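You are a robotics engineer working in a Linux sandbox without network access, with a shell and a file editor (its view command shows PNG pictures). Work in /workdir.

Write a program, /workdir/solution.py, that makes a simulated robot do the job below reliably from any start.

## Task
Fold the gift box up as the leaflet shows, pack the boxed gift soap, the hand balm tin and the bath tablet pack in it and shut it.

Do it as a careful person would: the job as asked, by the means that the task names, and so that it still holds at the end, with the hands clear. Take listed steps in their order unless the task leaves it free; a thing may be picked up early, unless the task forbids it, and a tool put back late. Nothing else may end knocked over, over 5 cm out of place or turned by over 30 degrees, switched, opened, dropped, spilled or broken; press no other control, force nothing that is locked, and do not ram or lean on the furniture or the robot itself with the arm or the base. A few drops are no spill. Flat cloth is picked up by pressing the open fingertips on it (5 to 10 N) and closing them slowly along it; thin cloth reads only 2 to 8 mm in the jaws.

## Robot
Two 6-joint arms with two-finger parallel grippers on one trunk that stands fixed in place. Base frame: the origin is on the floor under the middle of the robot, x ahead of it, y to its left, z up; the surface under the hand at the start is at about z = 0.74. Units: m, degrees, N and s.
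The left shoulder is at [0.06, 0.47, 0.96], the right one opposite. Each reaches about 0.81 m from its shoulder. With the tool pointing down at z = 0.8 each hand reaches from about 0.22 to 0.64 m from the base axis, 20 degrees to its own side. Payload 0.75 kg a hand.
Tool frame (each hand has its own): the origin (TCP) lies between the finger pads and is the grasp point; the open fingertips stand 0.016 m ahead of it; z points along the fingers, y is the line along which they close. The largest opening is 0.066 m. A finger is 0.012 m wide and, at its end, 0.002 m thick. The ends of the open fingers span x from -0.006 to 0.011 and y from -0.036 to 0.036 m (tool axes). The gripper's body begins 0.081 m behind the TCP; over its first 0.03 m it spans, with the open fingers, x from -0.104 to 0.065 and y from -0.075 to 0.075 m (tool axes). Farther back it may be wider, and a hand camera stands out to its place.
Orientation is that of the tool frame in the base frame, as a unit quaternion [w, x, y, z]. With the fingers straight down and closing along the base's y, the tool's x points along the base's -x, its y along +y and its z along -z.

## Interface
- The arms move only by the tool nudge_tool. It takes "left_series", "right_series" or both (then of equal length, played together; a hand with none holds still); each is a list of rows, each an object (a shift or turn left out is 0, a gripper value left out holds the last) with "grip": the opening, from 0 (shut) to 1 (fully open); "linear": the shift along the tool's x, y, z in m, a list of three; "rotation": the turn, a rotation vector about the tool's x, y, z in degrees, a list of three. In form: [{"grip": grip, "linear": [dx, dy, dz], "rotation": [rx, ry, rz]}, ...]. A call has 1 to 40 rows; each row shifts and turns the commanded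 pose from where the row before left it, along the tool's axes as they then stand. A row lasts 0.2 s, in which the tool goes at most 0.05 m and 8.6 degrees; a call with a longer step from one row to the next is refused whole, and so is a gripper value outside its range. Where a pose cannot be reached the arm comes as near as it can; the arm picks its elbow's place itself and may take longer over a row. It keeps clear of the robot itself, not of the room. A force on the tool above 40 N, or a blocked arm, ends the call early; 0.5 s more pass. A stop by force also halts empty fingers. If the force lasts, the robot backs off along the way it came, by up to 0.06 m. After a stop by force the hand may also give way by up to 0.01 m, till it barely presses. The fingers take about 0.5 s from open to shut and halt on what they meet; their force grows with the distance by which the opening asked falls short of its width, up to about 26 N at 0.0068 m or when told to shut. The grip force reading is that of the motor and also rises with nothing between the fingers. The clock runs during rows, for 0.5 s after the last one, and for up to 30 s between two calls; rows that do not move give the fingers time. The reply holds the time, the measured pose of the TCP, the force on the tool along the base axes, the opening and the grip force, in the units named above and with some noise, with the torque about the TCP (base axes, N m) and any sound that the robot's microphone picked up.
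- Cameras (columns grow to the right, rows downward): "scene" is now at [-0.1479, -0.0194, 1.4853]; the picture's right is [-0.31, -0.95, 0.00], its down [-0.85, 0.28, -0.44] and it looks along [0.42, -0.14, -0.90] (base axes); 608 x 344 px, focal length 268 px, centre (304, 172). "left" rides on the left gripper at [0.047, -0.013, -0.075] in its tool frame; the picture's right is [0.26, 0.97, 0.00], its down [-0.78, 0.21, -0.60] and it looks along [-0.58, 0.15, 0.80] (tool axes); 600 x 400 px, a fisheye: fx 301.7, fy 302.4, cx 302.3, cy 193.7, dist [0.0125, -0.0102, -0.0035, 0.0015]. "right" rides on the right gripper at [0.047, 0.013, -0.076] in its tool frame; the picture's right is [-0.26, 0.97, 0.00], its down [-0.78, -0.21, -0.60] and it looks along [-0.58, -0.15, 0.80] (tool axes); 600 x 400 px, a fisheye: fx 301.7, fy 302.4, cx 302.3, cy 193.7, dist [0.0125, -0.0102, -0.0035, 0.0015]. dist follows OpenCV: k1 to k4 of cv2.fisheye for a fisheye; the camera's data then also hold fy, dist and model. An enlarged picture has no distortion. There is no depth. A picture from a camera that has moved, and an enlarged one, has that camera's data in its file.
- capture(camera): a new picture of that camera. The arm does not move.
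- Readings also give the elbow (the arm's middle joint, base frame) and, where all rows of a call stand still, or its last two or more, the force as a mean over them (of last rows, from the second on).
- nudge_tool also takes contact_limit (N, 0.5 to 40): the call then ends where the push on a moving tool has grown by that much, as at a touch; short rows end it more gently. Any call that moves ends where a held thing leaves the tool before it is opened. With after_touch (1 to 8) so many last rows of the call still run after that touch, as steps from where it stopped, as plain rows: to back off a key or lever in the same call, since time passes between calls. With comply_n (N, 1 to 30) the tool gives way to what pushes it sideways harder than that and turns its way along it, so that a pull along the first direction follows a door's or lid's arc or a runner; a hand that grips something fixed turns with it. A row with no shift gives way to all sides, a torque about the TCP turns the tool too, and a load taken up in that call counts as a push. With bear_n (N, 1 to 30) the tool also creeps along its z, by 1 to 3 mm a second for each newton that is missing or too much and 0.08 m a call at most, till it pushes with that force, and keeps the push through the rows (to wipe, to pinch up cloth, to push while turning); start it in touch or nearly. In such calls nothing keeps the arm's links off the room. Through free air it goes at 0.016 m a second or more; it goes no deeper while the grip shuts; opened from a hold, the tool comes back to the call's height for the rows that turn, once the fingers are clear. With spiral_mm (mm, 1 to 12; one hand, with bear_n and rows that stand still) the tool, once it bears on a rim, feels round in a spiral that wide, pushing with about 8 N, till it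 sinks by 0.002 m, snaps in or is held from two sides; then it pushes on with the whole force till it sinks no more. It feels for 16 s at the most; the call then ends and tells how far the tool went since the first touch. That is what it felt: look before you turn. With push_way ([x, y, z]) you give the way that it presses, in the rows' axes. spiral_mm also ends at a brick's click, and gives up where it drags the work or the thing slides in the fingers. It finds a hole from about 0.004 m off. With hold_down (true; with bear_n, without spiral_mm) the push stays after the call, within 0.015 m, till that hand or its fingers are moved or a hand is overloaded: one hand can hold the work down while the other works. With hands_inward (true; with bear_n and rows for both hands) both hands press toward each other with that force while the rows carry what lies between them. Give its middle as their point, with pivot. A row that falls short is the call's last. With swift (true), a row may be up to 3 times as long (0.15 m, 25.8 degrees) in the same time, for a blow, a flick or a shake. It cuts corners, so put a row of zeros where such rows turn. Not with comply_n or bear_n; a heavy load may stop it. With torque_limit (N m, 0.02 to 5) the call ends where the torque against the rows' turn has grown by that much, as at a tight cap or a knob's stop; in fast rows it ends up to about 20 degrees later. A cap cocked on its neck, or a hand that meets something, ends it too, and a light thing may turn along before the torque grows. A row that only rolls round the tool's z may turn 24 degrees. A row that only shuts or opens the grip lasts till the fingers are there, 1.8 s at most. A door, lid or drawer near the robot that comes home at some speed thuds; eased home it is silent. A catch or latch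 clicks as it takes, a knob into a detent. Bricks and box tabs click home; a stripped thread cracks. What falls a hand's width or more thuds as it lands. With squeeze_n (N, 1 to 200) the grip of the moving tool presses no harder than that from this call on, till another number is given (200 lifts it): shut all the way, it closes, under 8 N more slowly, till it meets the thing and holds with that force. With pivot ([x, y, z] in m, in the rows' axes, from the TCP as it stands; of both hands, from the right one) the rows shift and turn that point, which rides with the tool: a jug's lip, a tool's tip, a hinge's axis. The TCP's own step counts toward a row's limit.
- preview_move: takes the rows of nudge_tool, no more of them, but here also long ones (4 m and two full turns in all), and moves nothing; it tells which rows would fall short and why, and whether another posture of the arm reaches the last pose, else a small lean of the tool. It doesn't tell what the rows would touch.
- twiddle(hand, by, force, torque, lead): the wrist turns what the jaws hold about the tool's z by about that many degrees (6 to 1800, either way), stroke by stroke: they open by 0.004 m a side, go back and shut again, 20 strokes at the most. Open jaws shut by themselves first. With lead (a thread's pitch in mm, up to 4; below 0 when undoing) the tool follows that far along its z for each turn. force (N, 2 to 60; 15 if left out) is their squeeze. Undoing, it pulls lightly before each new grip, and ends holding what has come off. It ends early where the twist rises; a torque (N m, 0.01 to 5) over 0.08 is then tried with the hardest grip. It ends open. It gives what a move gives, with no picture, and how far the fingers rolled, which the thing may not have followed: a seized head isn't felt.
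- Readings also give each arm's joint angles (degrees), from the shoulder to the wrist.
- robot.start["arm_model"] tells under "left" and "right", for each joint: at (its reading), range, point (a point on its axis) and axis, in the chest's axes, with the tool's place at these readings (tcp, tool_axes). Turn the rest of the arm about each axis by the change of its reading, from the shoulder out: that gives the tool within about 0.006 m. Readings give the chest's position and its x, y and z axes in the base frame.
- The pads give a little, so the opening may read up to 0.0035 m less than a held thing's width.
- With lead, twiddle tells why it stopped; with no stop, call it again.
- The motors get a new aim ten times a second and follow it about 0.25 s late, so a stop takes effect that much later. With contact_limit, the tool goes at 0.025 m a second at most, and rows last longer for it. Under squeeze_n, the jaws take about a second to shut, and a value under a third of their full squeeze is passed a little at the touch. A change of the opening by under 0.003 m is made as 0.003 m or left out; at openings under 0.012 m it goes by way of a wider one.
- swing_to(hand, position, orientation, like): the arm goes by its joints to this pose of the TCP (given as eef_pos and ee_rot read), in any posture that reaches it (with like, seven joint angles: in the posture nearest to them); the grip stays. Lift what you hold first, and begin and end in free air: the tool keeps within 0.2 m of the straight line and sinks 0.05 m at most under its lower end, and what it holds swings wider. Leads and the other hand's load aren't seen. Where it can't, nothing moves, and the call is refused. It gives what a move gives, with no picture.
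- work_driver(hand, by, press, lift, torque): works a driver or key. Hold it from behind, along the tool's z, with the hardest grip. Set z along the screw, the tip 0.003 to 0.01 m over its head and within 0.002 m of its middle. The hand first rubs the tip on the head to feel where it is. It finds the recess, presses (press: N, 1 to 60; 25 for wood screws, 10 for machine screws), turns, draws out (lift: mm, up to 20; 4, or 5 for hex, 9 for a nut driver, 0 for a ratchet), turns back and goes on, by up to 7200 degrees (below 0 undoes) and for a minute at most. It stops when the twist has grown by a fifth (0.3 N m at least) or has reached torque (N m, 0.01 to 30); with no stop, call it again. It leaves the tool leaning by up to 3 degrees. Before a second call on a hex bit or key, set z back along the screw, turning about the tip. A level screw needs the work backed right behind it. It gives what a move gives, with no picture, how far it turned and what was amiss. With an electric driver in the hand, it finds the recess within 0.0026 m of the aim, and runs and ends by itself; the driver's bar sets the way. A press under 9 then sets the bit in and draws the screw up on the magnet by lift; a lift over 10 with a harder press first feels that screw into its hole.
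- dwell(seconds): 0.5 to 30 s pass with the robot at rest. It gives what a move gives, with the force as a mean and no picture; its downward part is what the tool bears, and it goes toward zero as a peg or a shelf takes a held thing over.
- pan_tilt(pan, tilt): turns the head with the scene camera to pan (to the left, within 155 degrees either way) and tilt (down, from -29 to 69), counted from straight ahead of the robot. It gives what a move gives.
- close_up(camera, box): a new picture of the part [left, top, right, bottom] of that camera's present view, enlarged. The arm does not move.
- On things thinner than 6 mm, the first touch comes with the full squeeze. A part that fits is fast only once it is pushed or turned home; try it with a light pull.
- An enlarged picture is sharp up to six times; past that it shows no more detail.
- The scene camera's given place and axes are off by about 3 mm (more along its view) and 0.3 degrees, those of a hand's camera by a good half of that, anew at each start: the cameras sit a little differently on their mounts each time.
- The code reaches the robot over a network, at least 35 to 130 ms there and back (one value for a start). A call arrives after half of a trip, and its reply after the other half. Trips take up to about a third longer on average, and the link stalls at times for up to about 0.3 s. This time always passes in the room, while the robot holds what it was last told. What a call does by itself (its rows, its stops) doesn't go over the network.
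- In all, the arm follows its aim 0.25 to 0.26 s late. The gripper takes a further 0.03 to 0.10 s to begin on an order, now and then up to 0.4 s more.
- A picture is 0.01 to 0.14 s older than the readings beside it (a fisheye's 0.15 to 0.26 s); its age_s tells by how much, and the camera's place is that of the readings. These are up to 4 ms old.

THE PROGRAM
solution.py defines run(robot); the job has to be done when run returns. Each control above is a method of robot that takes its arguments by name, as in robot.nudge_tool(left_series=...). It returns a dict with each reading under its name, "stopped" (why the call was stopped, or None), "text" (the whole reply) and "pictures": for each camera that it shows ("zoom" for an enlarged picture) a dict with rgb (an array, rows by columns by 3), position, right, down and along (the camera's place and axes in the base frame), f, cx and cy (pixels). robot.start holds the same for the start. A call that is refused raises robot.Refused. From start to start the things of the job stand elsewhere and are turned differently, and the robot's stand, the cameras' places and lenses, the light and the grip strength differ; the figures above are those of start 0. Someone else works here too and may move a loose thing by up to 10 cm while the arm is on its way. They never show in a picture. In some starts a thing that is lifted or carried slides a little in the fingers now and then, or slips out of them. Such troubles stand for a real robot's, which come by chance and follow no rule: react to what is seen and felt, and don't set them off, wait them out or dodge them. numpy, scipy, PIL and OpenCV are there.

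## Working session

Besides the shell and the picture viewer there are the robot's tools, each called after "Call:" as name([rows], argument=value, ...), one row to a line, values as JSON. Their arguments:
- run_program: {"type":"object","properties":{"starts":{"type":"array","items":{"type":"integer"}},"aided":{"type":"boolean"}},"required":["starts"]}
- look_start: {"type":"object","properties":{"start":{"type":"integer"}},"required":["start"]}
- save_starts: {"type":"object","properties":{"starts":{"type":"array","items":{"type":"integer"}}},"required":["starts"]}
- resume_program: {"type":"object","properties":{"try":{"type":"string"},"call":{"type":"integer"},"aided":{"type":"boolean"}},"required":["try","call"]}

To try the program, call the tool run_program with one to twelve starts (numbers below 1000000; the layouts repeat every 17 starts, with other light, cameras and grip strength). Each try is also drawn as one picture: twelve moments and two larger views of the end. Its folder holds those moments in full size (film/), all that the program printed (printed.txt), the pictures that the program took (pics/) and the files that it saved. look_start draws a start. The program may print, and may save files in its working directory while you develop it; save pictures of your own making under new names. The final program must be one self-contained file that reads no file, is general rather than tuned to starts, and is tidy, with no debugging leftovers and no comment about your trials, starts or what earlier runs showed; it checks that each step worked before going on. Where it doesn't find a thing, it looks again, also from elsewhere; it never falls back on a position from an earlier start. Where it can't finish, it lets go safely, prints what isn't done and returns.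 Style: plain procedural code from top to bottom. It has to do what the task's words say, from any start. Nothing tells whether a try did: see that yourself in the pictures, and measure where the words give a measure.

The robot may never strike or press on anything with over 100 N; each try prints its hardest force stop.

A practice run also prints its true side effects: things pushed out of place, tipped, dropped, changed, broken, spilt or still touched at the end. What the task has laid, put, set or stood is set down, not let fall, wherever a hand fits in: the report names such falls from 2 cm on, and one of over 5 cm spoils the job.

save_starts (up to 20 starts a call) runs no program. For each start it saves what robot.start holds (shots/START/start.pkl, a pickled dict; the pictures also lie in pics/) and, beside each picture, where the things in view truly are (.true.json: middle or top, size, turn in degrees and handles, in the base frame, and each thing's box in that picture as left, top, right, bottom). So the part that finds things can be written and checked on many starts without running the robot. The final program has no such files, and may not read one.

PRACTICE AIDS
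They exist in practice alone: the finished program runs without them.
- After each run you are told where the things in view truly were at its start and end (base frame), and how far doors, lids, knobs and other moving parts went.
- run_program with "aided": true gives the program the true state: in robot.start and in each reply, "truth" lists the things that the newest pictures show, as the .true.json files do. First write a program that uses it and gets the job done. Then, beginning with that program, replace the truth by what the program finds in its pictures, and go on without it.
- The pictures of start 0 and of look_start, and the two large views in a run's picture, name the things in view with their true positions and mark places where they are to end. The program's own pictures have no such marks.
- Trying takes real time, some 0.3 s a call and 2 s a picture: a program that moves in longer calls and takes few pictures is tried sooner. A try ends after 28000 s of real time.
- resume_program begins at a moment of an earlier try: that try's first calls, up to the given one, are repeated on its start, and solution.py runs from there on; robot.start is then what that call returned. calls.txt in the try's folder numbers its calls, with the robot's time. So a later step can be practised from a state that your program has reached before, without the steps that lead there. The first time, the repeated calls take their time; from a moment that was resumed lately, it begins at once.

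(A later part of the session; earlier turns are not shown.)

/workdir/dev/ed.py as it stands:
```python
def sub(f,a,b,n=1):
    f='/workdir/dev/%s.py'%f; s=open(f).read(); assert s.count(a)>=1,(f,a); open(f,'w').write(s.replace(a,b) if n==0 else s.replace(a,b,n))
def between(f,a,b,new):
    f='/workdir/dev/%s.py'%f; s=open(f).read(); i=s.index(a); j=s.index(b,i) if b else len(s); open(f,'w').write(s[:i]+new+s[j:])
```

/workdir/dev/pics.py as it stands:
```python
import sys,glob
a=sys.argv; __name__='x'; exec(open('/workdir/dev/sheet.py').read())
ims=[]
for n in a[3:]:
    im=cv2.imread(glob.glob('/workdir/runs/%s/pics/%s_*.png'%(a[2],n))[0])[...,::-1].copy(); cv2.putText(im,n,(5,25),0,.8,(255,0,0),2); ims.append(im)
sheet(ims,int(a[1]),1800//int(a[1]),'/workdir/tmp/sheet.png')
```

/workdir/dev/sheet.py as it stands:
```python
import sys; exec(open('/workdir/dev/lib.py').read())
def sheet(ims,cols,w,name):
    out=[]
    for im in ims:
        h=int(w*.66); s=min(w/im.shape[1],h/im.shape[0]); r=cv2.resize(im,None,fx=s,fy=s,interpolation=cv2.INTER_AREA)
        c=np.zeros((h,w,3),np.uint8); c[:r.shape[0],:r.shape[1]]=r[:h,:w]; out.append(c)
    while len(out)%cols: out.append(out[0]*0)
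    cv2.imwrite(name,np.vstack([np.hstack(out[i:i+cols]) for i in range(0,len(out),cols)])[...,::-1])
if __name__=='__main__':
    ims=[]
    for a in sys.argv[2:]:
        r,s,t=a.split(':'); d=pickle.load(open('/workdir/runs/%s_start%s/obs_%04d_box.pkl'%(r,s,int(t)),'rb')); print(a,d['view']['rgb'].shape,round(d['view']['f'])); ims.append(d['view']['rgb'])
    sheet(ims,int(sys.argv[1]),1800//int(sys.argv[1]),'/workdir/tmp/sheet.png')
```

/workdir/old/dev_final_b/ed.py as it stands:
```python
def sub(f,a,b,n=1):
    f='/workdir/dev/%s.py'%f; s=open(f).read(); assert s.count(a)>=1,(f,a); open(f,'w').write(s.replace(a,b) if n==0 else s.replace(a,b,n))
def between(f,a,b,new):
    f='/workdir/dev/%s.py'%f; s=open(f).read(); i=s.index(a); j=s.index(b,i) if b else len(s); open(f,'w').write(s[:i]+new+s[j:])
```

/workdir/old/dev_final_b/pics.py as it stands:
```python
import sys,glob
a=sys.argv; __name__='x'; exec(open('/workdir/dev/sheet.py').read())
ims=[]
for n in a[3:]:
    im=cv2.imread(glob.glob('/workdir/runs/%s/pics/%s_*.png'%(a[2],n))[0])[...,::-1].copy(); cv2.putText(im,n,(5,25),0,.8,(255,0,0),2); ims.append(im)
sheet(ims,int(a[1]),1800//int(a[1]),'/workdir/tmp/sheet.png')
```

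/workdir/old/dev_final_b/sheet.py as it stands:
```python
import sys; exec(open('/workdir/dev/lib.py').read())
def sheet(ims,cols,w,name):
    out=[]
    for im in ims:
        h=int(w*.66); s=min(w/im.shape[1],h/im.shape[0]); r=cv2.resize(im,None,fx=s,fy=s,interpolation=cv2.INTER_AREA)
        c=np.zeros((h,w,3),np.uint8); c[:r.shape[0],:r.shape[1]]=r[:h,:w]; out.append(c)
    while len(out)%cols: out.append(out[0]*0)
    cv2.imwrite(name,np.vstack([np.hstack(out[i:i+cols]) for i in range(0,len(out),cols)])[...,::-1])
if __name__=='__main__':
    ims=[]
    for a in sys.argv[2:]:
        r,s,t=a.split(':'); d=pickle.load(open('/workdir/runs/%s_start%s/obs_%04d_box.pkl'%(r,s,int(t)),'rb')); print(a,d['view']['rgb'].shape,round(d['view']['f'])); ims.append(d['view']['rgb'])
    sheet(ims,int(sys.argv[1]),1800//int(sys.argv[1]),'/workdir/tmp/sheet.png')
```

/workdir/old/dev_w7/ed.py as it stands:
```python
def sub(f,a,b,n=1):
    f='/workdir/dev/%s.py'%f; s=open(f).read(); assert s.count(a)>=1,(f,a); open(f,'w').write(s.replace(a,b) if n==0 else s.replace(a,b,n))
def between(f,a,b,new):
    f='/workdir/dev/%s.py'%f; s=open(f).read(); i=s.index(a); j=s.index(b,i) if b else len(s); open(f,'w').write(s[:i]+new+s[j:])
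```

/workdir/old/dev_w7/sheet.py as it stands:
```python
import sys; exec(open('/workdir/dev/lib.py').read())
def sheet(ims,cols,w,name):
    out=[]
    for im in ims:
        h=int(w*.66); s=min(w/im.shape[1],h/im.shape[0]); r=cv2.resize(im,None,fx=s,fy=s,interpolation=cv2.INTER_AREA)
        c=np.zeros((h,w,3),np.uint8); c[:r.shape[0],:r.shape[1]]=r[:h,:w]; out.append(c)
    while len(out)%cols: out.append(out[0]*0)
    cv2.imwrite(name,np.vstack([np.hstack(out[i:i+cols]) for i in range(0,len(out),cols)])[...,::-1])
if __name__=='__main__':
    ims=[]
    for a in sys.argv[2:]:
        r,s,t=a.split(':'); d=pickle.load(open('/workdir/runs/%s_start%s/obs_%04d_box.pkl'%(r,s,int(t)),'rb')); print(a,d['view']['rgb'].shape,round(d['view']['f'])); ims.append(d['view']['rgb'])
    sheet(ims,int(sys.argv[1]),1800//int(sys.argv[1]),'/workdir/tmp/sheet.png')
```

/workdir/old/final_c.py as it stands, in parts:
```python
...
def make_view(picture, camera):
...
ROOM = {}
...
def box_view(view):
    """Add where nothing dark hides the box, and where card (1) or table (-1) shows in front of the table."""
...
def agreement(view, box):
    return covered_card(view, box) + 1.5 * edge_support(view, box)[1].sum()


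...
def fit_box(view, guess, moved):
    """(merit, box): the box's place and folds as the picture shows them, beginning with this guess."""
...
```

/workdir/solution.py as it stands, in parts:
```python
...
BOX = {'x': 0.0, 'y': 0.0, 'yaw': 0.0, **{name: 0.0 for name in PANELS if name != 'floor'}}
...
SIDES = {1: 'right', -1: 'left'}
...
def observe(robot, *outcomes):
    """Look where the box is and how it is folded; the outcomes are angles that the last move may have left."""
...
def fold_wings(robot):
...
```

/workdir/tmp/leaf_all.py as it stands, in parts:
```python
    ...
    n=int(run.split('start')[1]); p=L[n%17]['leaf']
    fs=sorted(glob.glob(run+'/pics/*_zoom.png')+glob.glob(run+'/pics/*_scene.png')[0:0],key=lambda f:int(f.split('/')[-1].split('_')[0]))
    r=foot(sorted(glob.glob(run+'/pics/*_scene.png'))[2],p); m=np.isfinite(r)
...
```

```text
truly, at the end (base frame, m): gift box middle [0.326, -0.021, 0.741], turned -8.0 degrees; boxed gift soap middle [0.358, -0.005, 0.754], turned 172.0 degrees; gift box inside top [0.327, -0.019, 0.743], turned -8.0 degrees; hand balm tin middle [0.288, 0.011, 0.753], turned 25.0 degrees; gift box wall top middle [0.315, -0.099, 0.795], turned to 90.1 degrees (shut 90.0, open 0.0); gift box front wall middle [0.314, -0.102, 0.768], turned to 89.5 degrees (shut 90.0, open 0.0); gift box right front ear middle [0.371, -0.107, 0.768], turned to 89.6 degrees (shut 90.0, open 0.0); gift box inner wall middle [0.315, -0.095, 0.768], turned to 89.2 degrees (shut 90.0, open 0.0); gift box lid flap middle [0.316, -0.091, 0.766], turned to 87.1 degrees (shut 90.0, open 0.0); gift box left front ear middle [0.258, -0.09, 0.768], turned to 89.6 degrees (shut 90.0, open 0.0); gift box left back ear middle [0.281, 0.065, 0.768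], turned to 89.6 degrees (shut 90.0, open 0.0)
truly, parts that move: gift box front wall turns from 90 (shut) to 0 (open) degrees: -0 at the start, -0 to 90.5 on the way, 89.5 at the end; gift box right side turns from 90 (shut) to 0 (open) degrees: -0 at the start, -0 to 157.3 on the way, 90.1 at the end; gift box wall top turns from 90 (shut) to 0 (open) degrees: -0 at the start, -0 to 96.9 on the way, 90.1 at the end; gift box left side turns from 90 (shut) to 0 (open) degrees: -0 at the start, -0 to 154.2 on the way, 89.5 at the end; gift box back wall turns from 90 (shut) to 0 (open) degrees: -0 at the start, -0.8 to 90.5 on the way, 89.6 at the end; gift box right front ear turns from 90 (shut) to 0 (open) degrees: -0 at the start, -66.7 to 148.7 on the way, 89.6 at the end; gift box inner wall turns from 90 (shut) to 0 (open) degrees: -0 at the start, -0 to 109 on the way, 89.2 at the end; gift box left front ear turns from 90 (shut) to 0 (open) degrees: -0 at the start, -56.8 to 148.1 on the way, 89.6 at the end
The gift box is folded, packed and shut.

start 135: the program ran to its end; ended at 1225 s after 689 calls; force stops 0; side effects: none; picture: runs/083_start135/film.png
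truly, at the start (base frame, m): gift box middle [0.327, 0.101, 0.741], turned 7.0 degrees; boxed gift soap middle [0.346, -0.198, 0.751], turned 136.0 degrees; gift box inside top [0.327, 0.103, 0.743], turned 7.0 degrees; hand balm tin middle [0.505, -0.088, 0.75], turned -2.0 degrees; bath tablet pack middle [0.56, -0.175, 0.75], turned 38.0 degrees; gift box right side middle [0.439, 0.114, 0.741], turned to -0.0 degrees (shut 90.0, open 0.0); gift box back wall middle [0.314, 0.209, 0.741], turned to -0.0 degrees (shut 90.0, open 0.0); gift box front wall middle [0.34, -0.007, 0.741], turned to -0.0 degrees (shut 90.0, open 0.0); gift box left side middle [0.215, 0.088, 0.741], turned to -0.0 degrees (shut 90.0, open 0.0); gift box wall top middle [0.343, -0.036, 0.741], turned to -0.0 degrees (shut 90.0, open 0.0); gift box right back ear middle [0.427, 0.221, 0.741], turned to 0.0 degrees (shut 90.0, open 0.0); gift box right front ear middle [0.452, 0.008, 0.741], turned to -0.0 degrees (shut 90.0, open 0.0); gift box left back ear middle [0.202, 0.195, 0.741], turned to 0.0 degrees (shut 90.0, open 0.0); gift box left front ear middle [0.227, -0.019, 0.741], turned to -0.0 degrees (shut 90.0, open 0.0); gift box inner wall middle [0.347, -0.065, 0.741], turned to -0.0 degrees (shut 90.0, open 0.0); gift box lid middle [0.302, 0.311, 0.741], turned to 0.0 degrees (shut 90.0, open 0.0)
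truly, at the end (base frame, m): gift box middle [0.333, -0.031, 0.741], turned -8.0 degrees; gift box inside top [0.333, -0.029, 0.743], turned -8.0 degrees; hand balm tin middle [0.295, 0.0, 0.753], turned -9.0 degrees; bath tablet pack middle [0.308, -0.056, 0.753], turned -8.0 degrees; gift box wall top middle [0.322, -0.108, 0.795], turned to 88.7 degrees (shut 90.0, open 0.0); gift box front wall middle [0.322, -0.112, 0.768], turned to 89.5 degrees (shut 90.0, open 0.0); gift box right front ear middle [0.379, -0.116, 0.768], turned to 89.6 degrees (shut 90.0, open 0.0); gift box inner wall middle [0.323, -0.105, 0.769], turned to 90.5 degrees (shut 90.0, open 0.0); gift box lid flap middle [0.323, -0.1, 0.771], turned to 86.9 degrees (shut 90.0, open 0.0); gift box left front ear middle [0.265, -0.1, 0.768], turned to 89.6 degrees (shut 90.0, open 0.0); leaflet middle [0.657, 0.26, 0.873], turned -85.0 degrees
truly, parts that move: gift box right side turns from 90 (shut) to 0 (open) degrees: -0 at the start, -0 to 157.4 on the way, 89.6 at the end; gift box back wall turns from 90 (shut) to 0 (open) degrees: -0 at the start, -0.5 to 90.4 on the way, 89.4 at the end; gift box front wall turns from 90 (shut) to 0 (open) degrees: -0 at the start, -0 to 90.5 on the way, 89.5 at the end; gift box left side turns from 90 (shut) to 0 (open) degrees: -0 at the start, -0 to 154.1 on the way, 89.9 at the end; gift box wall top turns from 90 (shut) to 0 (open) degrees: -0 at the start, -0 to 97 on the way, 88.7 at the end; gift box right back ear turns from 90 (shut) to 0 (open) degrees: 0 at the start, -63.3 to 143 on the way, 89.6 at the end; gift box right front ear turns from 90 (shut) to 0 (open) degrees: -0 at the start, -67.1 to 142.6 on the way, 89.6 at the end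; gift box left back ear turns from 90 (shut) to 0 (open) degrees: 0 at the start, -56.4 to 146.3 on the way, 89.6 at the end
Trouble with bending the wings: the right wing does not stay in
The gift box is folded, packed and shut.

start 136: the program ran to its end; ended at 929 s after 521 calls; force stops 0; side effects: none; picture: runs/083_start136/film.png
truly, at the start (base frame, m): gift box middle [0.376, 0.085, 0.741], turned 24.0 degrees; boxed gift soap middle [0.491, -0.199, 0.751], turned -79.0 degrees; gift box inside top [0.376, 0.086, 0.743], turned 24.0 degrees; hand balm tin middle [0.28, -0.199, 0.75], turned 32.0 degrees; bath tablet pack middle [0.378, -0.204, 0.75], turned 92.0 degrees; gift box left side middle [0.273, 0.038, 0.741], turned to -0.0 degrees (shut 90.0, open 0.0); gift box back wall middle [0.332, 0.183, 0.741], turned to -0.0 degrees (shut 90.0, open 0.0); gift box left back ear middle [0.229, 0.137, 0.741], turned to 0.0 degrees (shut 90.0, open 0.0); gift box front wall middle [0.421, -0.014, 0.741], turned to -0.0 degrees (shut 90.0, open 0.0); gift box left front ear middle [0.317, -0.06, 0.741], turned to -0.0 degrees (shut 90.0, open 0.0); gift box right side middle [0.48, 0.131, 0.741], turned to -0.0 degrees (shut 90.0, open 0.0); gift box wall top middle [0.433, -0.041, 0.741], turned to -0.0 degrees (shut 90.0, open 0.0); gift box right back ear middle [0.435, 0.229, 0.741], turned to 0.0 degrees (shut 90.0, open 0.0); gift box inner wall middle [0.445, -0.068, 0.741], turned to -0.0 degrees (shut 90.0, open 0.0); gift box right front ear middle [0.523, 0.033, 0.741], turned to -0.0 degrees (shut 90.0, open 0.0); gift box lid middle [0.29, 0.277, 0.741], turned to 0.0 degrees (shut 90.0, open 0.0)
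truly, at the end (base frame, m): gift box middle [0.332, -0.023, 0.741], turned -8.0 degrees; boxed gift soap middle [0.367, -0.007, 0.754], turned -8.0 degrees; gift box inside top [0.332, -0.021, 0.743], turned -8.0 degrees; bath tablet pack middle [0.309, -0.049, 0.753], turned -8.0 degrees; gift box wall top middle [0.321, -0.101, 0.795], turned to 89.2 degrees (shut 90.0, open 0.0); gift box front wall middle [0.321, -0.104, 0.768], turned to 89.5 degrees (shut 90.0, open 0.0); gift box right front ear middle [0.378, -0.109, 0.768], turned to 89.6 degrees (shut 90.0, open 0.0); gift box inner wall middle [0.322, -0.097, 0.768], turned to 90.0 degrees (shut 90.0, open 0.0); gift box lid flap middle [0.322, -0.093, 0.769], turned to 86.3 degrees (shut 90.0, open 0.0)
truly, parts that move: gift box left side turns from 90 (shut) to 0 (open) degrees: -0 at the start, -0 to 154.7 on the way, 89.9 at the end; gift box back wall turns from 90 (shut) to 0 (open) degrees: -0 at the start, -0.9 to 90.5 on the way, 89 at the end; gift box left back ear turns from 90 (shut) to 0 (open) degrees: 0 at the start, -58.4 to 147 on the way, 89.6 at the end; gift box front wall turns from 90 (shut) to 0 (open) degrees: -0 at the start, -0 to 90.5 on the way, 89.5 at the end; gift box left front ear turns from 90 (shut) to 0 (open) degrees: -0 at the start, -58.5 to 147.8 on the way, 89.6 at the end; gift box right side turns from 90 (shut) to 0 (open) degrees: -0 at the start, -0 to 156.8 on the way, 89.8 at the end; gift box wall top turns from 90 (shut) to 0 (open) degrees: -0 at the start, -0 to 96.6 on the way, 89.2 at the end; gift box right back ear turns from 90 (shut) to 0 (open) degrees: 0 at the start, -61 to 146 on the way, 89.6 at the end
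The gift box is folded, packed and shut.

start 137: the program ran to its end; ended at 1103 s after 615 calls; force stops 0; side effects: none; picture: runs/083_start137/film.png
truly, at the start (base frame, m): gift box middle [0.466, 0.253, 0.741], turned -2.0 degrees; boxed gift soap middle [0.305, 0.032, 0.751], turned -40.0 degrees; gift box inside top [0.466, 0.255, 0.743], turned -2.0 degrees; hand balm tin middle [0.484, -0.071, 0.75], turned 73.0 degrees; bath tablet pack middle [0.529, -0.213, 0.75], turned -110.0 degrees; gift box left side middle [0.353, 0.257, 0.741], turned to -0.0 degrees (shut 90.0, open 0.0); gift box left front ear middle [0.35, 0.149, 0.741], turned to -0.0 degrees (shut 90.0, open 0.0); gift box front wall middle [0.463, 0.145, 0.741], turned to -0.0 degrees (shut 90.0, open 0.0); gift box wall top middle [0.462, 0.115, 0.741], turned to -0.0 degrees (shut 90.0, open 0.0); gift box inner wall middle [0.461, 0.085, 0.741], turned to -0.0 degrees (shut 90.0, open 0.0); gift box left back ear middle [0.356, 0.364, 0.741], turned to 0.0 degrees (shut 90.0, open 0.0); gift box back wall middle [0.469, 0.361, 0.741], turned to -0.0 degrees (shut 90.0, open 0.0); gift box right side middle [0.579, 0.249, 0.741], turned to -0.0 degrees (shut 90.0, open 0.0); gift box right front ear middle [0.576, 0.142, 0.741], turned to -0.0 degrees (shut 90.0, open 0.0); gift box right back ear middle [0.582, 0.357, 0.741], turned to 0.0 degrees (shut 90.0, open 0.0); gift box left lid wing middle [0.37, 0.471, 0.741], turned to 0.0 degrees (shut 90.0, open 0.0)
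truly, at the end (base frame, m): gift box middle [0.324, -0.03, 0.741], turned -9.0 degrees; gift box inside top [0.324, -0.029, 0.743], turned -9.0 degrees; hand balm tin middle [0.289, 0.001, 0.753], turned 64.0 degrees; bath tablet pack middle [0.297, -0.057, 0.753], turned 170.0 degrees; gift box wall top middle [0.311, -0.108, 0.795], turned to 89.7 degrees (shut 90.0, open 0.0); gift box front wall middle [0.311, -0.111, 0.768], turned to 89.5 degrees (shut 90.0, open 0.0); gift box right front ear middle [0.368, -0.117, 0.768], turned to 89.6 degrees (shut 90.0, open 0.0); gift box inner wall middle [0.312, -0.104, 0.768], turned to 89.5 degrees (shut 90.0, open 0.0); gift box lid flap middle [0.312, -0.1, 0.766], turned to 86.9 degrees (shut 90.0, open 0.0); gift box left front ear middle [0.255, -0.099, 0.768], turned to 89.6 degrees (shut 90.0, open 0.0)
truly, parts that move: gift box left side turns from 90 (shut) to 0 (open) degrees: -0 at the start, -0 to 153.7 on the way, 89.6 at the end; gift box left front ear turns from 90 (shut) to 0 (open) degrees: -0 at the start, -54.9 to 146.9 on the way, 89.6 at the end; gift box front wall turns from 90 (shut) to 0 (open) degrees: -0 at the start, -0 to 90.5 on the way, 89.5 at the end; gift box wall top turns from 90 (shut) to 0 (open) degrees: -0 at the start, -0 to 97.5 on the way, 89.7 at the end; gift box inner wall turns from 90 (shut) to 0 (open) degrees: -0 at the start, -0 to 109.7 on the way, 89.5 at the end; gift box left back ear turns from 90 (shut) to 0 (open) degrees: 0 at the start, -54.9 to 144.1 on the way, 89.6 at the end; gift box back wall turns from 90 (shut) to 0 (open) degrees: -0 at the start, -1.2 to 90.5 on the way, 89.5 at the end; gift box right side turns from 90 (shut) to 0 (open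) degrees: -0 at the start, -0 to 157.1 on the way, 89.6 at the end
The gift box is folded, packed and shut.

start 138: the program ran to its end; ended at 1006 s after 567 calls; force stops 0; side effects: none; picture: runs/083_start138/film.png
truly, at the start (base frame, m): gift box middle [0.354, 0.102, 0.741], turned 14.0 degrees; boxed gift soap middle [0.263, -0.189, 0.751], turned 111.0 degrees; gift box inside top [0.353, 0.104, 0.743], turned 14.0 degrees; hand balm tin middle [0.387, -0.298, 0.75], turned 64.0 degrees; bath tablet pack middle [0.572, -0.225, 0.75], turned 180.0 degrees; gift box left side middle [0.244, 0.074, 0.741], turned to -0.0 degrees (shut 90.0, open 0.0); gift box back wall middle [0.327, 0.207, 0.741], turned to -0.0 degrees (shut 90.0, open 0.0); gift box front wall middle [0.381, -0.003, 0.741], turned to -0.0 degrees (shut 90.0, open 0.0); gift box right side middle [0.463, 0.13, 0.741], turned to -0.0 degrees (shut 90.0, open 0.0); gift box left back ear middle [0.218, 0.178, 0.741], turned to 0.0 degrees (shut 90.0, open 0.0); gift box wall top middle [0.388, -0.032, 0.741], turned to -0.0 degrees (shut 90.0, open 0.0); gift box left front ear middle [0.271, -0.03, 0.741], turned to -0.0 degrees (shut 90.0, open 0.0); gift box right back ear middle [0.437, 0.234, 0.741], turned to 0.0 degrees (shut 90.0, open 0.0); gift box right front ear middle [0.49, 0.026, 0.741], turned to -0.0 degrees (shut 90.0, open 0.0); gift box inner wall middle [0.395, -0.06, 0.741], turned to -0.0 degrees (shut 90.0, open 0.0); gift box lid middle [0.301, 0.307, 0.741], turned to 0.0 degrees (shut 90.0, open 0.0)
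truly, at the end (base frame, m): gift box middle [0.328, -0.026, 0.741], turned -8.0 degrees; boxed gift soap middle [0.359, -0.01, 0.754], turned 171.0 degrees; gift box inside top [0.328, -0.025, 0.743], turned -8.0 degrees; bath tablet pack middle [0.302, -0.053, 0.753], turned 171.0 degrees; gift box wall top middle [0.317, -0.104, 0.795], turned to 89.9 degrees (shut 90.0, open 0.0); gift box front wall middle [0.316, -0.107, 0.768], turned to 89.5 degrees (shut 90.0, open 0.0); gift box right front ear middle [0.373, -0.112, 0.768], turned to 89.6 degrees (shut 90.0, open 0.0); gift box inner wall middle [0.317, -0.1, 0.768], turned to 89.4 degrees (shut 90.0, open 0.0); gift box lid flap middle [0.318, -0.096, 0.767], turned to 85.6 degrees (shut 90.0, open 0.0)
truly, parts that move: gift box left side turns from 90 (shut) to 0 (open) degrees: -0 at the start, -0 to 156.4 on the way, 89.9 at the end; gift box back wall turns from 90 (shut) to 0 (open) degrees: -0 at the start, -1.2 to 90.5 on the way, 87.9 at the end; gift box front wall turns from 90 (shut) to 0 (open) degrees: -0 at the start, -0 to 90.5 on the way, 89.5 at the end; gift box right side turns from 90 (shut) to 0 (open) degrees: -0 at the start, -0 to 158 on the way, 90 at the end; gift box left back ear turns from 90 (shut) to 0 (open) degrees: 0 at the start, -64 to 146.6 on the way, 89.5 at the end; gift box wall top turns from 90 (shut) to 0 (open) degrees: -0 at the start, -0 to 96.7 on the way, 89.9 at the end; gift box left front ear turns from 90 (shut) to 0 (open) degrees: -0 at the start, -64 to 148.3 on the way, 89.6 at the end; gift box right back ear turns from 90 (shut) to 0 (open) degrees: 0 at the start, -64.5 to 148 on the way, 89.5 at the end
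The gift box is folded, packed and shut.

start 139: the program ran to its end; ended at 945 s after 556 calls; force stops 0; side effects: none; picture: runs/083_start139/film.png
truly, at the start (base frame, m): gift box middle [0.389, 0.151, 0.741], turned -1.0 degrees; boxed gift soap middle [0.328, -0.149, 0.751], turned -31.0 degrees; gift box inside top [0.389, 0.153, 0.743], turned -1.0 degrees; hand balm tin middle [0.611, -0.178, 0.75], turned 78.0 degrees; bath tablet pack middle [0.514, -0.095, 0.75], turned 101.0 degrees; gift box inner wall middle [0.386, -0.017, 0.741], turned to -0.0 degrees (shut 90.0, open 0.0); gift box wall top middle [0.386, 0.013, 0.741], turned to -0.0 degrees (shut 90.0, open 0.0); gift box front wall middle [0.387, 0.043, 0.741], turned to -0.0 degrees (shut 90.0, open 0.0); gift box left front ear middle [0.274, 0.046, 0.741], turned to -0.0 degrees (shut 90.0, open 0.0); gift box left side middle [0.276, 0.154, 0.741], turned to -0.0 degrees (shut 90.0, open 0.0); gift box right front ear middle [0.5, 0.041, 0.741], turned to -0.0 degrees (shut 90.0, open 0.0); gift box left back ear middle [0.279, 0.261, 0.741], turned to 0.0 degrees (shut 90.0, open 0.0); gift box back wall middle [0.392, 0.259, 0.741], turned to -0.0 degrees (shut 90.0, open 0.0); gift box right side middle [0.503, 0.149, 0.741], turned to -0.0 degrees (shut 90.0, open 0.0); gift box left lid wing middle [0.292, 0.368, 0.741], turned to 0.0 degrees (shut 90.0, open 0.0); gift box right back ear middle [0.505, 0.256, 0.741], turned to 0.0 degrees (shut 90.0, open 0.0)
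truly, at the end (base frame, m): gift box middle [0.337, -0.027, 0.741], turned -10.0 degrees; gift box inside top [0.338, -0.026, 0.743], turned -10.0 degrees; hand balm tin middle [0.3, 0.005, 0.753], turned 40.0 degrees; bath tablet pack middle [0.311, -0.053, 0.753], turned -10.0 degrees; gift box wall top middle [0.324, -0.105, 0.795], turned to 90.0 degrees (shut 90.0, open 0.0); gift box front wall middle [0.324, -0.108, 0.768], turned to 89.5 degrees (shut 90.0, open 0.0); gift box right front ear middle [0.381, -0.114, 0.768], turned to 89.6 degrees (shut 90.0, open 0.0); gift box inner wall middle [0.325, -0.101, 0.768], turned to 89.3 degrees (shut 90.0, open 0.0); gift box lid flap middle [0.326, -0.098, 0.766], turned to 87.4 degrees (shut 90.0, open 0.0)
truly, parts that move: gift box inner wall turns from 90 (shut) to 0 (open) degrees: -0 at the start, -0 to 109.6 on the way, 89.3 at the end; gift box wall top turns from 90 (shut) to 0 (open) degrees: -0 at the start, -0 to 97.2 on the way, 90 at the end; gift box front wall turns from 90 (shut) to 0 (open) degrees: -0 at the start, -0 to 90.5 on the way, 89.5 at the end; gift box left front ear turns from 90 (shut) to 0 (open) degrees: -0 at the start, -53.5 to 148.8 on the way, 89.6 at the end; gift box left side turns from 90 (shut) to 0 (open) degrees: -0 at the start, -0 to 153.2 on the way, 89.5 at the end; gift box right front ear turns from 90 (shut) to 0 (open) degrees: -0 at the start, -61 to 145.6 on the way, 89.6 at the end; gift box left back ear turns from 90 (shut) to 0 (open) degrees: 0 at the start, -53.5 to 143.8 on the way, 89.6 at the end; gift box back wall turns from 90 (shut) to 0 (open) degrees: -0 at the start, -0.9 to 90.4 on the way, 89.8 at the end
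The gift box is folded, packed and shut.

start 140: the program ran to its end; ended at 1022 s after 584 calls; force stops 0; side effects: none; picture: runs/083_start140/film.png
truly, at the start (base frame, m): gift box middle [0.427, 0.158, 0.741], turned 24.0 degrees; boxed gift soap middle [0.305, -0.139, 0.751], turned 32.0 degrees; gift box inside top [0.426, 0.159, 0.743], turned 24.0 degrees; hand balm tin middle [0.549, -0.092, 0.75], turned -13.0 degrees; bath tablet pack middle [0.427, -0.269, 0.75], turned 9.0 degrees; gift box left side middle [0.324, 0.111, 0.741], turned to -0.0 degrees (shut 90.0, open 0.0); gift box left back ear middle [0.28, 0.209, 0.741], turned to 0.0 degrees (shut 90.0, open 0.0); gift box left front ear middle [0.368, 0.013, 0.741], turned to -0.0 degrees (shut 90.0, open 0.0); gift box back wall middle [0.383, 0.256, 0.741], turned to -0.0 degrees (shut 90.0, open 0.0); gift box front wall middle [0.471, 0.059, 0.741], turned to -0.0 degrees (shut 90.0, open 0.0); gift box wall top middle [0.484, 0.031, 0.741], turned to -0.0 degrees (shut 90.0, open 0.0); gift box left lid wing middle [0.246, 0.311, 0.741], turned to 0.0 degrees (shut 90.0, open 0.0); gift box inner wall middle [0.496, 0.005, 0.741], turned to -0.0 degrees (shut 90.0, open 0.0); gift box lid middle [0.341, 0.35, 0.741], turned to 0.0 degrees (shut 90.0, open 0.0); gift box right side middle [0.53, 0.204, 0.741], turned to -0.0 degrees (shut 90.0, open 0.0); gift box right back ear middle [0.486, 0.302, 0.741], turned to 0.0 degrees (shut 90.0, open 0.0)
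truly, at the end (base frame, m): gift box middle [0.325, -0.027, 0.741], turned -9.0 degrees; boxed gift soap middle [0.359, -0.011, 0.754], turned 171.0 degrees; gift box inside top [0.325, -0.026, 0.743], turned -9.0 degrees; hand balm tin middle [0.292, 0.004, 0.753], turned -21.0 degrees; bath tablet pack middle [0.304, -0.052, 0.753], turned -9.0 degrees; gift box wall top middle [0.312, -0.105, 0.795], turned to 90.3 degrees (shut 90.0, open 0.0); gift box front wall middle [0.312, -0.108, 0.768], turned to 89.5 degrees (shut 90.0, open 0.0); gift box right front ear middle [0.369, -0.114, 0.768], turned to 89.6 degrees (shut 90.0, open 0.0); gift box inner wall middle [0.313, -0.101, 0.768], turned to 89.0 degrees (shut 90.0, open 0.0); gift box lid flap middle [0.314, -0.097, 0.772], turned to 87.2 degrees (shut 90.0, open 0.0); gift box left front ear middle [0.256, -0.096, 0.768], turned to 89.6 degrees (shut 90.0, open 0.0)
truly, parts that move: gift box left side turns from 90 (shut) to 0 (open) degrees: -0 at the start, -0 to 152.8 on the way, 89.7 at the end; gift box left back ear turns from 90 (shut) to 0 (open) degrees: 0 at the start, -51.9 to 145.5 on the way, 89.6 at the end; gift box left front ear turns from 90 (shut) to 0 (open) degrees: -0 at the start, -51.9 to 147.8 on the way, 89.6 at the end; gift box back wall turns from 90 (shut) to 0 (open) degrees: -0 at the start, -0.8 to 90.5 on the way, 89.8 at the end; gift box front wall turns from 90 (shut) to 0 (open) degrees: -0 at the start, -0 to 90.5 on the way, 89.5 at the end; gift box wall top turns from 90 (shut) to 0 (open) degrees: -0 at the start, -0 to 97 on the way, 90.3 at the end; gift box left lid wing turns from 90 (shut) to 0 (open) degrees: 0 at the start, 0 to 162.6 on the way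, 96 at the end; gift box inner wall turns from 90 (shut) to 0 (open) degrees: -0 at the start, -0 to 109.4 on the way, 89 at the end
The gift box is folded, packed and shut.

start 141: the program ran to its end; ended at 1034 s after 616 calls; force stops 0; side effects: none; picture: runs/083_start141/film.png
truly, at the start (base frame, m): gift box middle [0.288, 0.135, 0.741], turned 2.0 degrees; boxed gift soap middle [0.311, -0.141, 0.751], turned 177.0 degrees; gift box inside top [0.288, 0.137, 0.743], turned 2.0 degrees; hand balm tin middle [0.437, -0.065, 0.75], turned -41.0 degrees; bath tablet pack middle [0.535, -0.107, 0.75], turned -155.0 degrees; gift box right side middle [0.401, 0.139, 0.741], turned to -0.0 degrees (shut 90.0, open 0.0); gift box right back ear middle [0.397, 0.246, 0.741], turned to 0.0 degrees (shut 90.0, open 0.0); gift box back wall middle [0.284, 0.244, 0.741], turned to -0.0 degrees (shut 90.0, open 0.0); gift box inner wall middle [0.293, -0.032, 0.741], turned to -0.0 degrees (shut 90.0, open 0.0); gift box wall top middle [0.292, -0.003, 0.741], turned to -0.0 degrees (shut 90.0, open 0.0); gift box right front ear middle [0.404, 0.031, 0.741], turned to -0.0 degrees (shut 90.0, open 0.0); gift box front wall middle [0.291, 0.027, 0.741], turned to -0.0 degrees (shut 90.0, open 0.0); gift box right lid wing middle [0.384, 0.353, 0.741], turned to 0.0 degrees (shut 90.0, open 0.0); leaflet middle [0.634, 0.259, 0.873], turned -73.0 degrees; gift box lid middle [0.282, 0.346, 0.741], turned to 0.0 degrees (shut 90.0, open 0.0); gift box left side middle [0.175, 0.132, 0.741], turned to -0.0 degrees (shut 90.0, open 0.0)
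truly, at the end (base frame, m): gift box middle [0.324, -0.025, 0.741], turned -9.0 degrees; gift box inside top [0.325, -0.023, 0.743], turned -9.0 degrees; hand balm tin middle [0.284, 0.01, 0.753], turned 175.0 degrees; bath tablet pack middle [0.296, -0.047, 0.753], turned 170.0 degrees; gift box wall top middle [0.312, -0.102, 0.795], turned to 88.4 degrees (shut 90.0, open 0.0); gift box front wall middle [0.311, -0.105, 0.768], turned to 89.5 degrees (shut 90.0, open 0.0); leaflet middle [0.638, 0.259, 0.873], turned -74.0 degrees; gift box right front ear middle [0.368, -0.111, 0.768], turned to 89.6 degrees (shut 90.0, open 0.0); gift box inner wall middle [0.312, -0.098, 0.769], turned to 90.8 degrees (shut 90.0, open 0.0); gift box lid flap middle [0.313, -0.095, 0.766], turned to 87.7 degrees (shut 90.0, open 0.0); gift box left front ear middle [0.255, -0.093, 0.768], turned to 89.6 degrees (shut 90.0, open 0.0); gift box left back ear middle [0.28, 0.062, 0.768], turned to 89.6 degrees (shut 90.0, open 0.0)
truly, parts that move: gift box right side turns from 90 (shut) to 0 (open) degrees: -0 at the start, -0 to 153.6 on the way, 89.7 at the end; gift box right back ear turns from 90 (shut) to 0 (open) degrees: 0 at the start, -54.1 to 146 on the way, 89.7 at the end; gift box back wall turns from 90 (shut) to 0 (open) degrees: -0 at the start, -0.9 to 90.5 on the way, 90.1 at the end; gift box inner wall turns from 90 (shut) to 0 (open) degrees: -0 at the start, -0 to 110 on the way, 90.8 at the end; gift box wall top turns from 90 (shut) to 0 (open) degrees: -0 at the start, -0 to 96.5 on the way, 88.4 at the end; gift box right front ear turns from 90 (shut) to 0 (open) degrees: -0 at the start, -54.2 to 148.4 on the way, 89.6 at the end; gift box front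 wall turns from 90 (shut) to 0 (open) degrees: -0 at the start, -0 to 90.5 on the way, 89.5 at the end; gift box right lid wing turns from 90 (shut) to 0 (open) degrees: 0 at the start, 0 to 155.8 on the way, 91.2 at the end
The gift box is folded, packed and shut.

start 143: the program ran to its end; ended at 1177 s after 694 calls; force stops 0; side effects: none; picture: runs/083_start143/film.png
truly, at the start (base frame, m): gift box middle [0.336, 0.16, 0.741], turned -8.0 degrees; boxed gift soap middle [0.311, -0.268, 0.751], turned -115.0 degrees; gift box inside top [0.336, 0.162, 0.743], turned -8.0 degrees; hand balm tin middle [0.322, -0.125, 0.75], turned 97.0 degrees; bath tablet pack middle [0.397, -0.135, 0.75], turned 84.0 degrees; gift box front wall middle [0.321, 0.053, 0.741], turned to -0.0 degrees (shut 90.0, open 0.0); gift box left front ear middle [0.209, 0.069, 0.741], turned to -0.0 degrees (shut 90.0, open 0.0); gift box wall top middle [0.317, 0.023, 0.741], turned to -0.0 degrees (shut 90.0, open 0.0); gift box left side middle [0.224, 0.176, 0.741], turned to -0.0 degrees (shut 90.0, open 0.0); gift box inner wall middle [0.312, -0.006, 0.741], turned to -0.0 degrees (shut 90.0, open 0.0); gift box right front ear middle [0.433, 0.038, 0.741], turned to -0.0 degrees (shut 90.0, open 0.0); gift box right side middle [0.448, 0.145, 0.741], turned to -0.0 degrees (shut 90.0, open 0.0); gift box back wall middle [0.351, 0.267, 0.741], turned to -0.0 degrees (shut 90.0, open 0.0); gift box left back ear middle [0.239, 0.282, 0.741], turned to 0.0 degrees (shut 90.0, open 0.0); gift box right back ear middle [0.462, 0.251, 0.741], turned to 0.0 degrees (shut 90.0, open 0.0); leaflet middle [0.601, 0.233, 0.873], turned -89.0 degrees
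truly, at the end (base frame, m): gift box middle [0.32, -0.021, 0.741], turned -8.0 degrees; boxed gift soap middle [0.352, -0.004, 0.754], turned -7.0 degrees; gift box inside top [0.321, -0.02, 0.743], turned -8.0 degrees; bath tablet pack middle [0.292, -0.046, 0.753], turned -8.0 degrees; gift box wall top middle [0.309, -0.099, 0.795], turned to 90.0 degrees (shut 90.0, open 0.0); leaflet middle [0.601, 0.233, 0.873], turned -89.0 degrees; gift box front wall middle [0.309, -0.102, 0.768], turned to 89.5 degrees (shut 90.0, open 0.0); gift box right front ear middle [0.366, -0.107, 0.768], turned to 89.6 degrees (shut 90.0, open 0.0); gift box inner wall middle [0.31, -0.095, 0.768], turned to 89.3 degrees (shut 90.0, open 0.0); gift box left front ear middle [0.253, -0.091, 0.768], turned to 89.6 degrees (shut 90.0, open 0.0); gift box lid flap middle [0.31, -0.091, 0.766], turned to 86.3 degrees (shut 90.0, open 0.0)
truly, parts that move: gift box front wall turns from 90 (shut) to 0 (open) degrees: -0 at the start, -0 to 90.5 on the way, 89.5 at the end; gift box left front ear turns from 90 (shut) to 0 (open) degrees: -0 at the start, -58.1 to 148.9 on the way, 89.6 at the end; gift box wall top turns from 90 (shut) to 0 (open) degrees: -0 at the start, -0 to 96.8 on the way, 90 at the end; gift box left side turns from 90 (shut) to 0 (open) degrees: -0 at the start, -0 to 154.6 on the way, 89.6 at the end; gift box inner wall turns from 90 (shut) to 0 (open) degrees: -0 at the start, -0 to 109.4 on the way, 89.3 at the end; gift box right front ear turns from 90 (shut) to 0 (open) degrees: -0 at the start, -65.9 to 144.6 on the way, 89.6 at the end; gift box right side turns from 90 (shut) to 0 (open) degrees: -0 at the start, -0 to 157.1 on the way, 89.6 at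 the end; gift box back wall turns from 90 (shut) to 0 (open) degrees: -0 at the start, -0.9 to 90.5 on the way, 89.8 at the end
The gift box is folded, packed and shut.
```

```bash
cd /workdir && python3 tmp/leaf_all.py runs/083_* | grep -v '\[\]$'; ls runs/083_start135/pics | grep png | sed 's/_zoom.png//' | awk -F_ '$1>380' | tr '\n' ' '
```

```text
136 layout 0 last seen ['576', '576'] ['113 R -33', '138 R +0']
140 layout 4 last seen ['641', '641'] ['102 R +7']
141 layout 5 last seen ['673', '673'] ['227 L +5', '417 R +4']
143 layout 7 last seen ['753', '753'] ['371 L +7', '382 L +0']
382 386 393 397 412 415 418 428 432 443 453 464 475 485 489 492 500 504 515 520 521 522 525 532 537 547 550 553 563 567 577 580 584 592 596 605 616 619 622 629 632 642 643 647_right.png 655 664 665 669_right.png 677 686 687 692_right.png 695 696 700_right.png 708 717 718 721 731 749 
```

```bash
cd /workdir && python3 dev/pics.py 4 083_start135 412 432 443 453 464 475 485 504 515 520 537 547 && python3 -c "
import cv2,numpy as np; i=cv2.imread('tmp/sheet.png'); h=i.shape[0]//3; cv2.imwrite('tmp/sheet.png',np.vstack([i[k*h:k*h+256] for k in range(3)]))"
```

```text
(no output)
```

View /workdir/tmp/sheet.png

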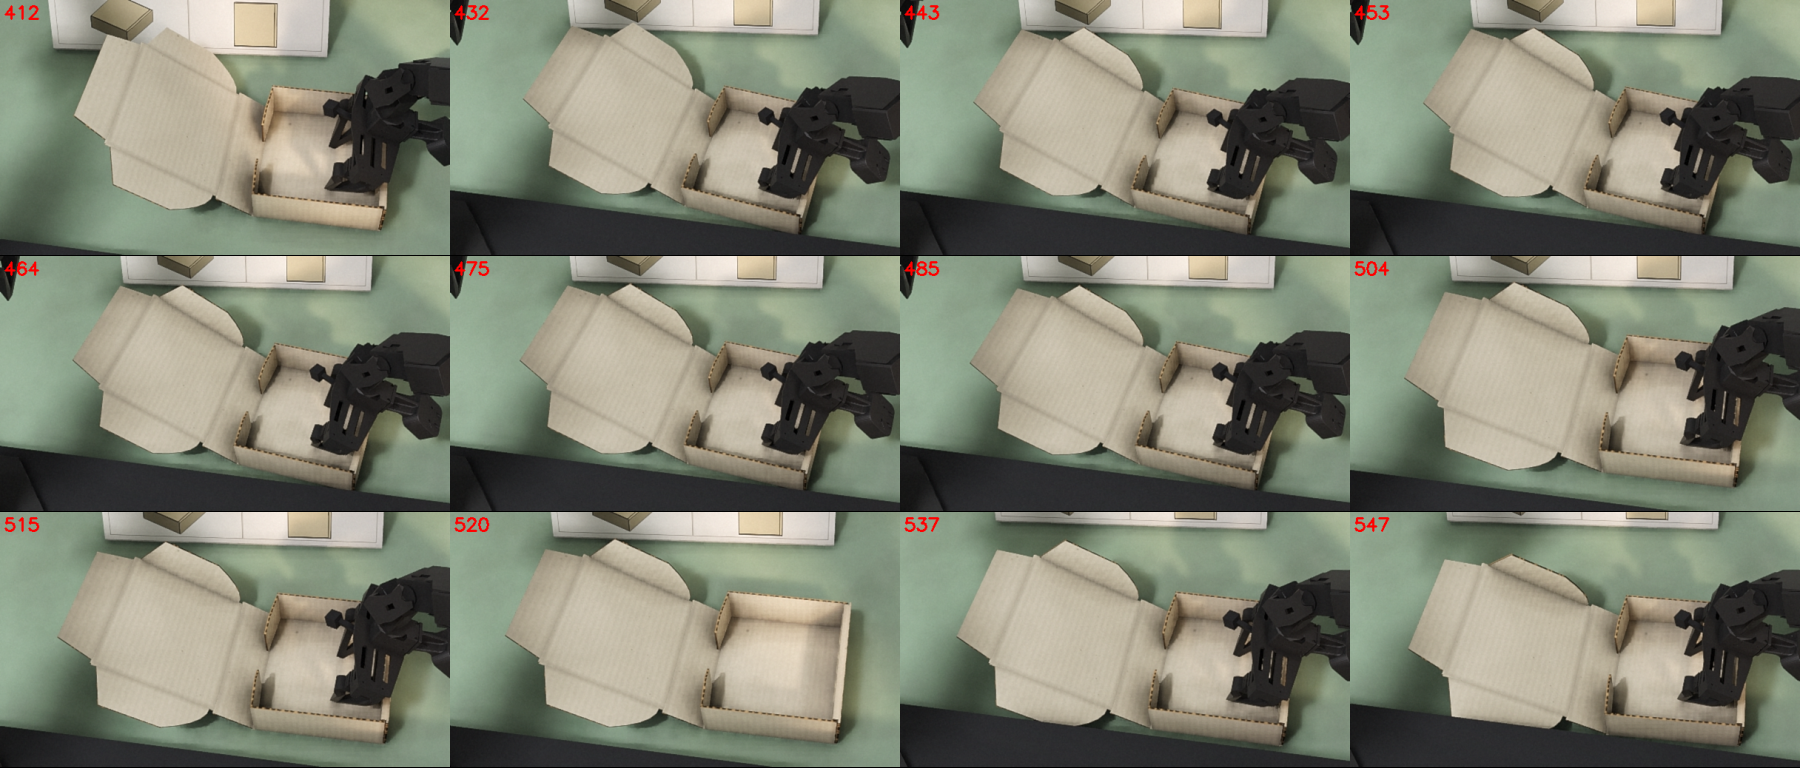

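```bash
cd /workdir && cat > tmp/wing135.py <<'E'
import sys,glob,json,cv2,pickle,numpy as np
sys.path.insert(0,'/workdir/old')
import final_c as S
L=pickle.load(open('tmp/leaves.pkl','rb'))
def load(run,n):
    f=glob.glob('runs/%s/pics/%s_*.png'%(run,n))[0]
    c=json.load(open(f[:-4]+'.json')); c={k:(np.array(v) if isinstance(v,list) else v) for k,v in c.items()}
    c['rgb']=cv2.imread(f)[...,::-1].copy(); return S.make_view(c,'scene')
S.ROOM.update(L[16]['room'])
box=dict(S.BOX,**S.ROLLED); box.update({'back':35,'lid':-1.5,'left back ear':86,'right back ear':86,'yaw':-8,'x':.32,'y':.09})
for n in '432 443 453 464 475 485 504 515 520 537'.split():
    v=S.box_view(load('083_start135',n))
    gs=[box,dict(box,x=.34,y=.05,yaw=0)] if n in('504','537') else [box]
    box=max((S.fit_box(v,dict(g,**{'right wing':w}),['back','right wing']) for g in gs for w in (box['right wing'],73)),key=lambda f:f[0])[1]
    a=[S.agreement(v,dict(box,**{'right wing':w})) for w in range(0,101,10)]
    print(n,{k:round(float(box[k]),3 if len(k)<2 else 1) for k in ('x','y','yaw','back','right wing')},np.round(np.array(a)-max(a)).astype(int))
E
python3 tmp/wing135.py; grep -n "" runs/083_start135/calls.txt | sed -n '395,425p' | cut -d: -f2 | tr '\n' ';'
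```

```text
432 {'x': 0.31, 'y': 0.102, 'yaw': -7.3, 'back': 35.8, 'right wing': 1.7} [  0  -7 -24 -29 -31 -30 -19  -8 -18 -42 -62]
443 {'x': 0.31, 'y': 0.102, 'yaw': -7.2, 'back': 35.2, 'right wing': 2.4} [  0  -7 -22 -29 -31 -28 -16   0 -19 -46 -66]
453 {'x': 0.309, 'y': 0.103, 'yaw': -6.7, 'back': 34.8, 'right wing': -2.2} [  0 -21 -31 -36 -37 -36 -30  -4  -5 -40 -62]
464 {'x': 0.309, 'y': 0.103, 'yaw': -6.5, 'back': 34.4, 'right wing': -4.8} [ -6 -29 -40 -43 -44 -42 -38 -17   0 -38 -62]
475 {'x': 0.308, 'y': 0.103, 'yaw': -6.4, 'back': 33.3, 'right wing': -4.9} [ -6 -33 -42 -45 -46 -44 -40 -17   0 -38 -62]
485 {'x': 0.308, 'y': 0.103, 'yaw': -6.3, 'back': 31.7, 'right wing': -5.8} [ -9 -33 -41 -45 -46 -45 -38 -20   0 -37 -62]
504 {'x': 0.341, 'y': 0.092, 'yaw': 0.7, 'back': 31.3, 'right wing': 77.0} [ -4 -14 -31 -37 -39 -39 -34 -15   0 -42 -65]
515 {'x': 0.34, 'y': 0.092, 'yaw': 0.8, 'back': 30.9, 'right wing': 77.5} [ -5 -17 -33 -39 -42 -41 -37 -18   0 -41 -65]
520 {'x': 0.34, 'y': 0.092, 'yaw': 0.8, 'back': 30.7, 'right wing': 76.9} [ -3 -14 -32 -38 -40 -38 -35 -16   0 -41 -64]
537 {'x': 0.31, 'y': 0.072, 'yaw': -0.1, 'back': 30.9, 'right wing': 77.4} [ -4 -28 -43 -51 -52 -49 -42 -21   0 -41 -65]
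395 681.7 s swing_to;396 683.3 s nudge_tool;397 685.5 s nudge_tool;398 690.2 s nudge_tool;399 694.8 s dwell;400 697.8 s nudge_tool;401 699.2 s nudge_tool;402 700.2 s nudge_tool;403 702.1 s swing_to;404 702.2 s close_up;405 705.4 s swing_to;406 706.9 s nudge_tool;407 709.3 s nudge_tool;408 716.5 s nudge_tool;409 721.1 s dwell;410 723.9 s nudge_tool;411 725.3 s nudge_tool;412 726.3 s nudge_tool;413 728.3 s swing_to;414 728.4 s close_up;415 732.3 s swing_to;416 733.9 s nudge_tool;417 736.1 s nudge_tool;418 743.1 s nudge_tool;419 747.7 s dwell;420 750.5 s nudge_tool;421 751.9 s nudge_tool;422 752.9 s nudge_tool;423 754.9 s swing_to;424 755.0 s close_up;425 758.5 s swing_to;
```

```bash
cd /workdir && python3 - <<'E'
import sys; sys.path.insert(0,'dev')
from ed import sub
sub('steps',"def fold_wings(robot):\n",'''def fold_wings(robot):
    """From the head, the far wing has the same outline flat as half bent. It is taken for bent once it has been
    turned, and for flat again where crimping does not bring it up."""
''')
sub('steps',"""                observe(robot, {'back': BOX['back'], name: 73})
""","""                observe(robot, {'back': BOX['back'], name: HALF_BENT})
                if s > 0:
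                    BOX[name] = max(BOX[name], HALF_BENT - BOX[name])
""")
sub('steps',"""                crimps += 1
""","""                crimps += 1
                if s > 0 and crimps == 2 and BOX[name] < 82:
                    BOX[name] = HALF_BENT - BOX[name]
""")
sub('steps',"for a in (73, 90))","for a in (HALF_BENT, 90))")
sub('steps',"for a in (73, 120, 170)","for a in (HALF_BENT, 120, 170)")
sub('steps',"AJAR = ({'back': 45, 'lid': 29}, {'back': 50, 'lid': 47, 'flap': 65})\n","AJAR = ({'back': 45, 'lid': 29}, {'back': 50, 'lid': 47, 'flap': 65})\nHALF_BENT = 73\n")
E
./final; diff old/final_c.py solution.py | grep -c '^>'; cp solution.py old/final_d.py
cat >> solution.py <<'E'


_bend, _crimp, _n = bend_wing, crimp_wing, []
def bend_wing(robot, hand, s):
    _n.append(1); print('bend', s, round(BOX[SIDES[s] + ' wing']), 'skipped' * (len(_n) == 1))
    if len(_n) > 1:
        _bend(robot, hand, s)
def crimp_wing(robot, hand, s, *a):
    print('crimp', s, round(BOX[SIDES[s] + ' wing'])); _crimp(robot, hand, s, *a)
E
```

```text
unused: [] twice: []
undefined: {'trouble'}
2006 lines; long: []
10
```

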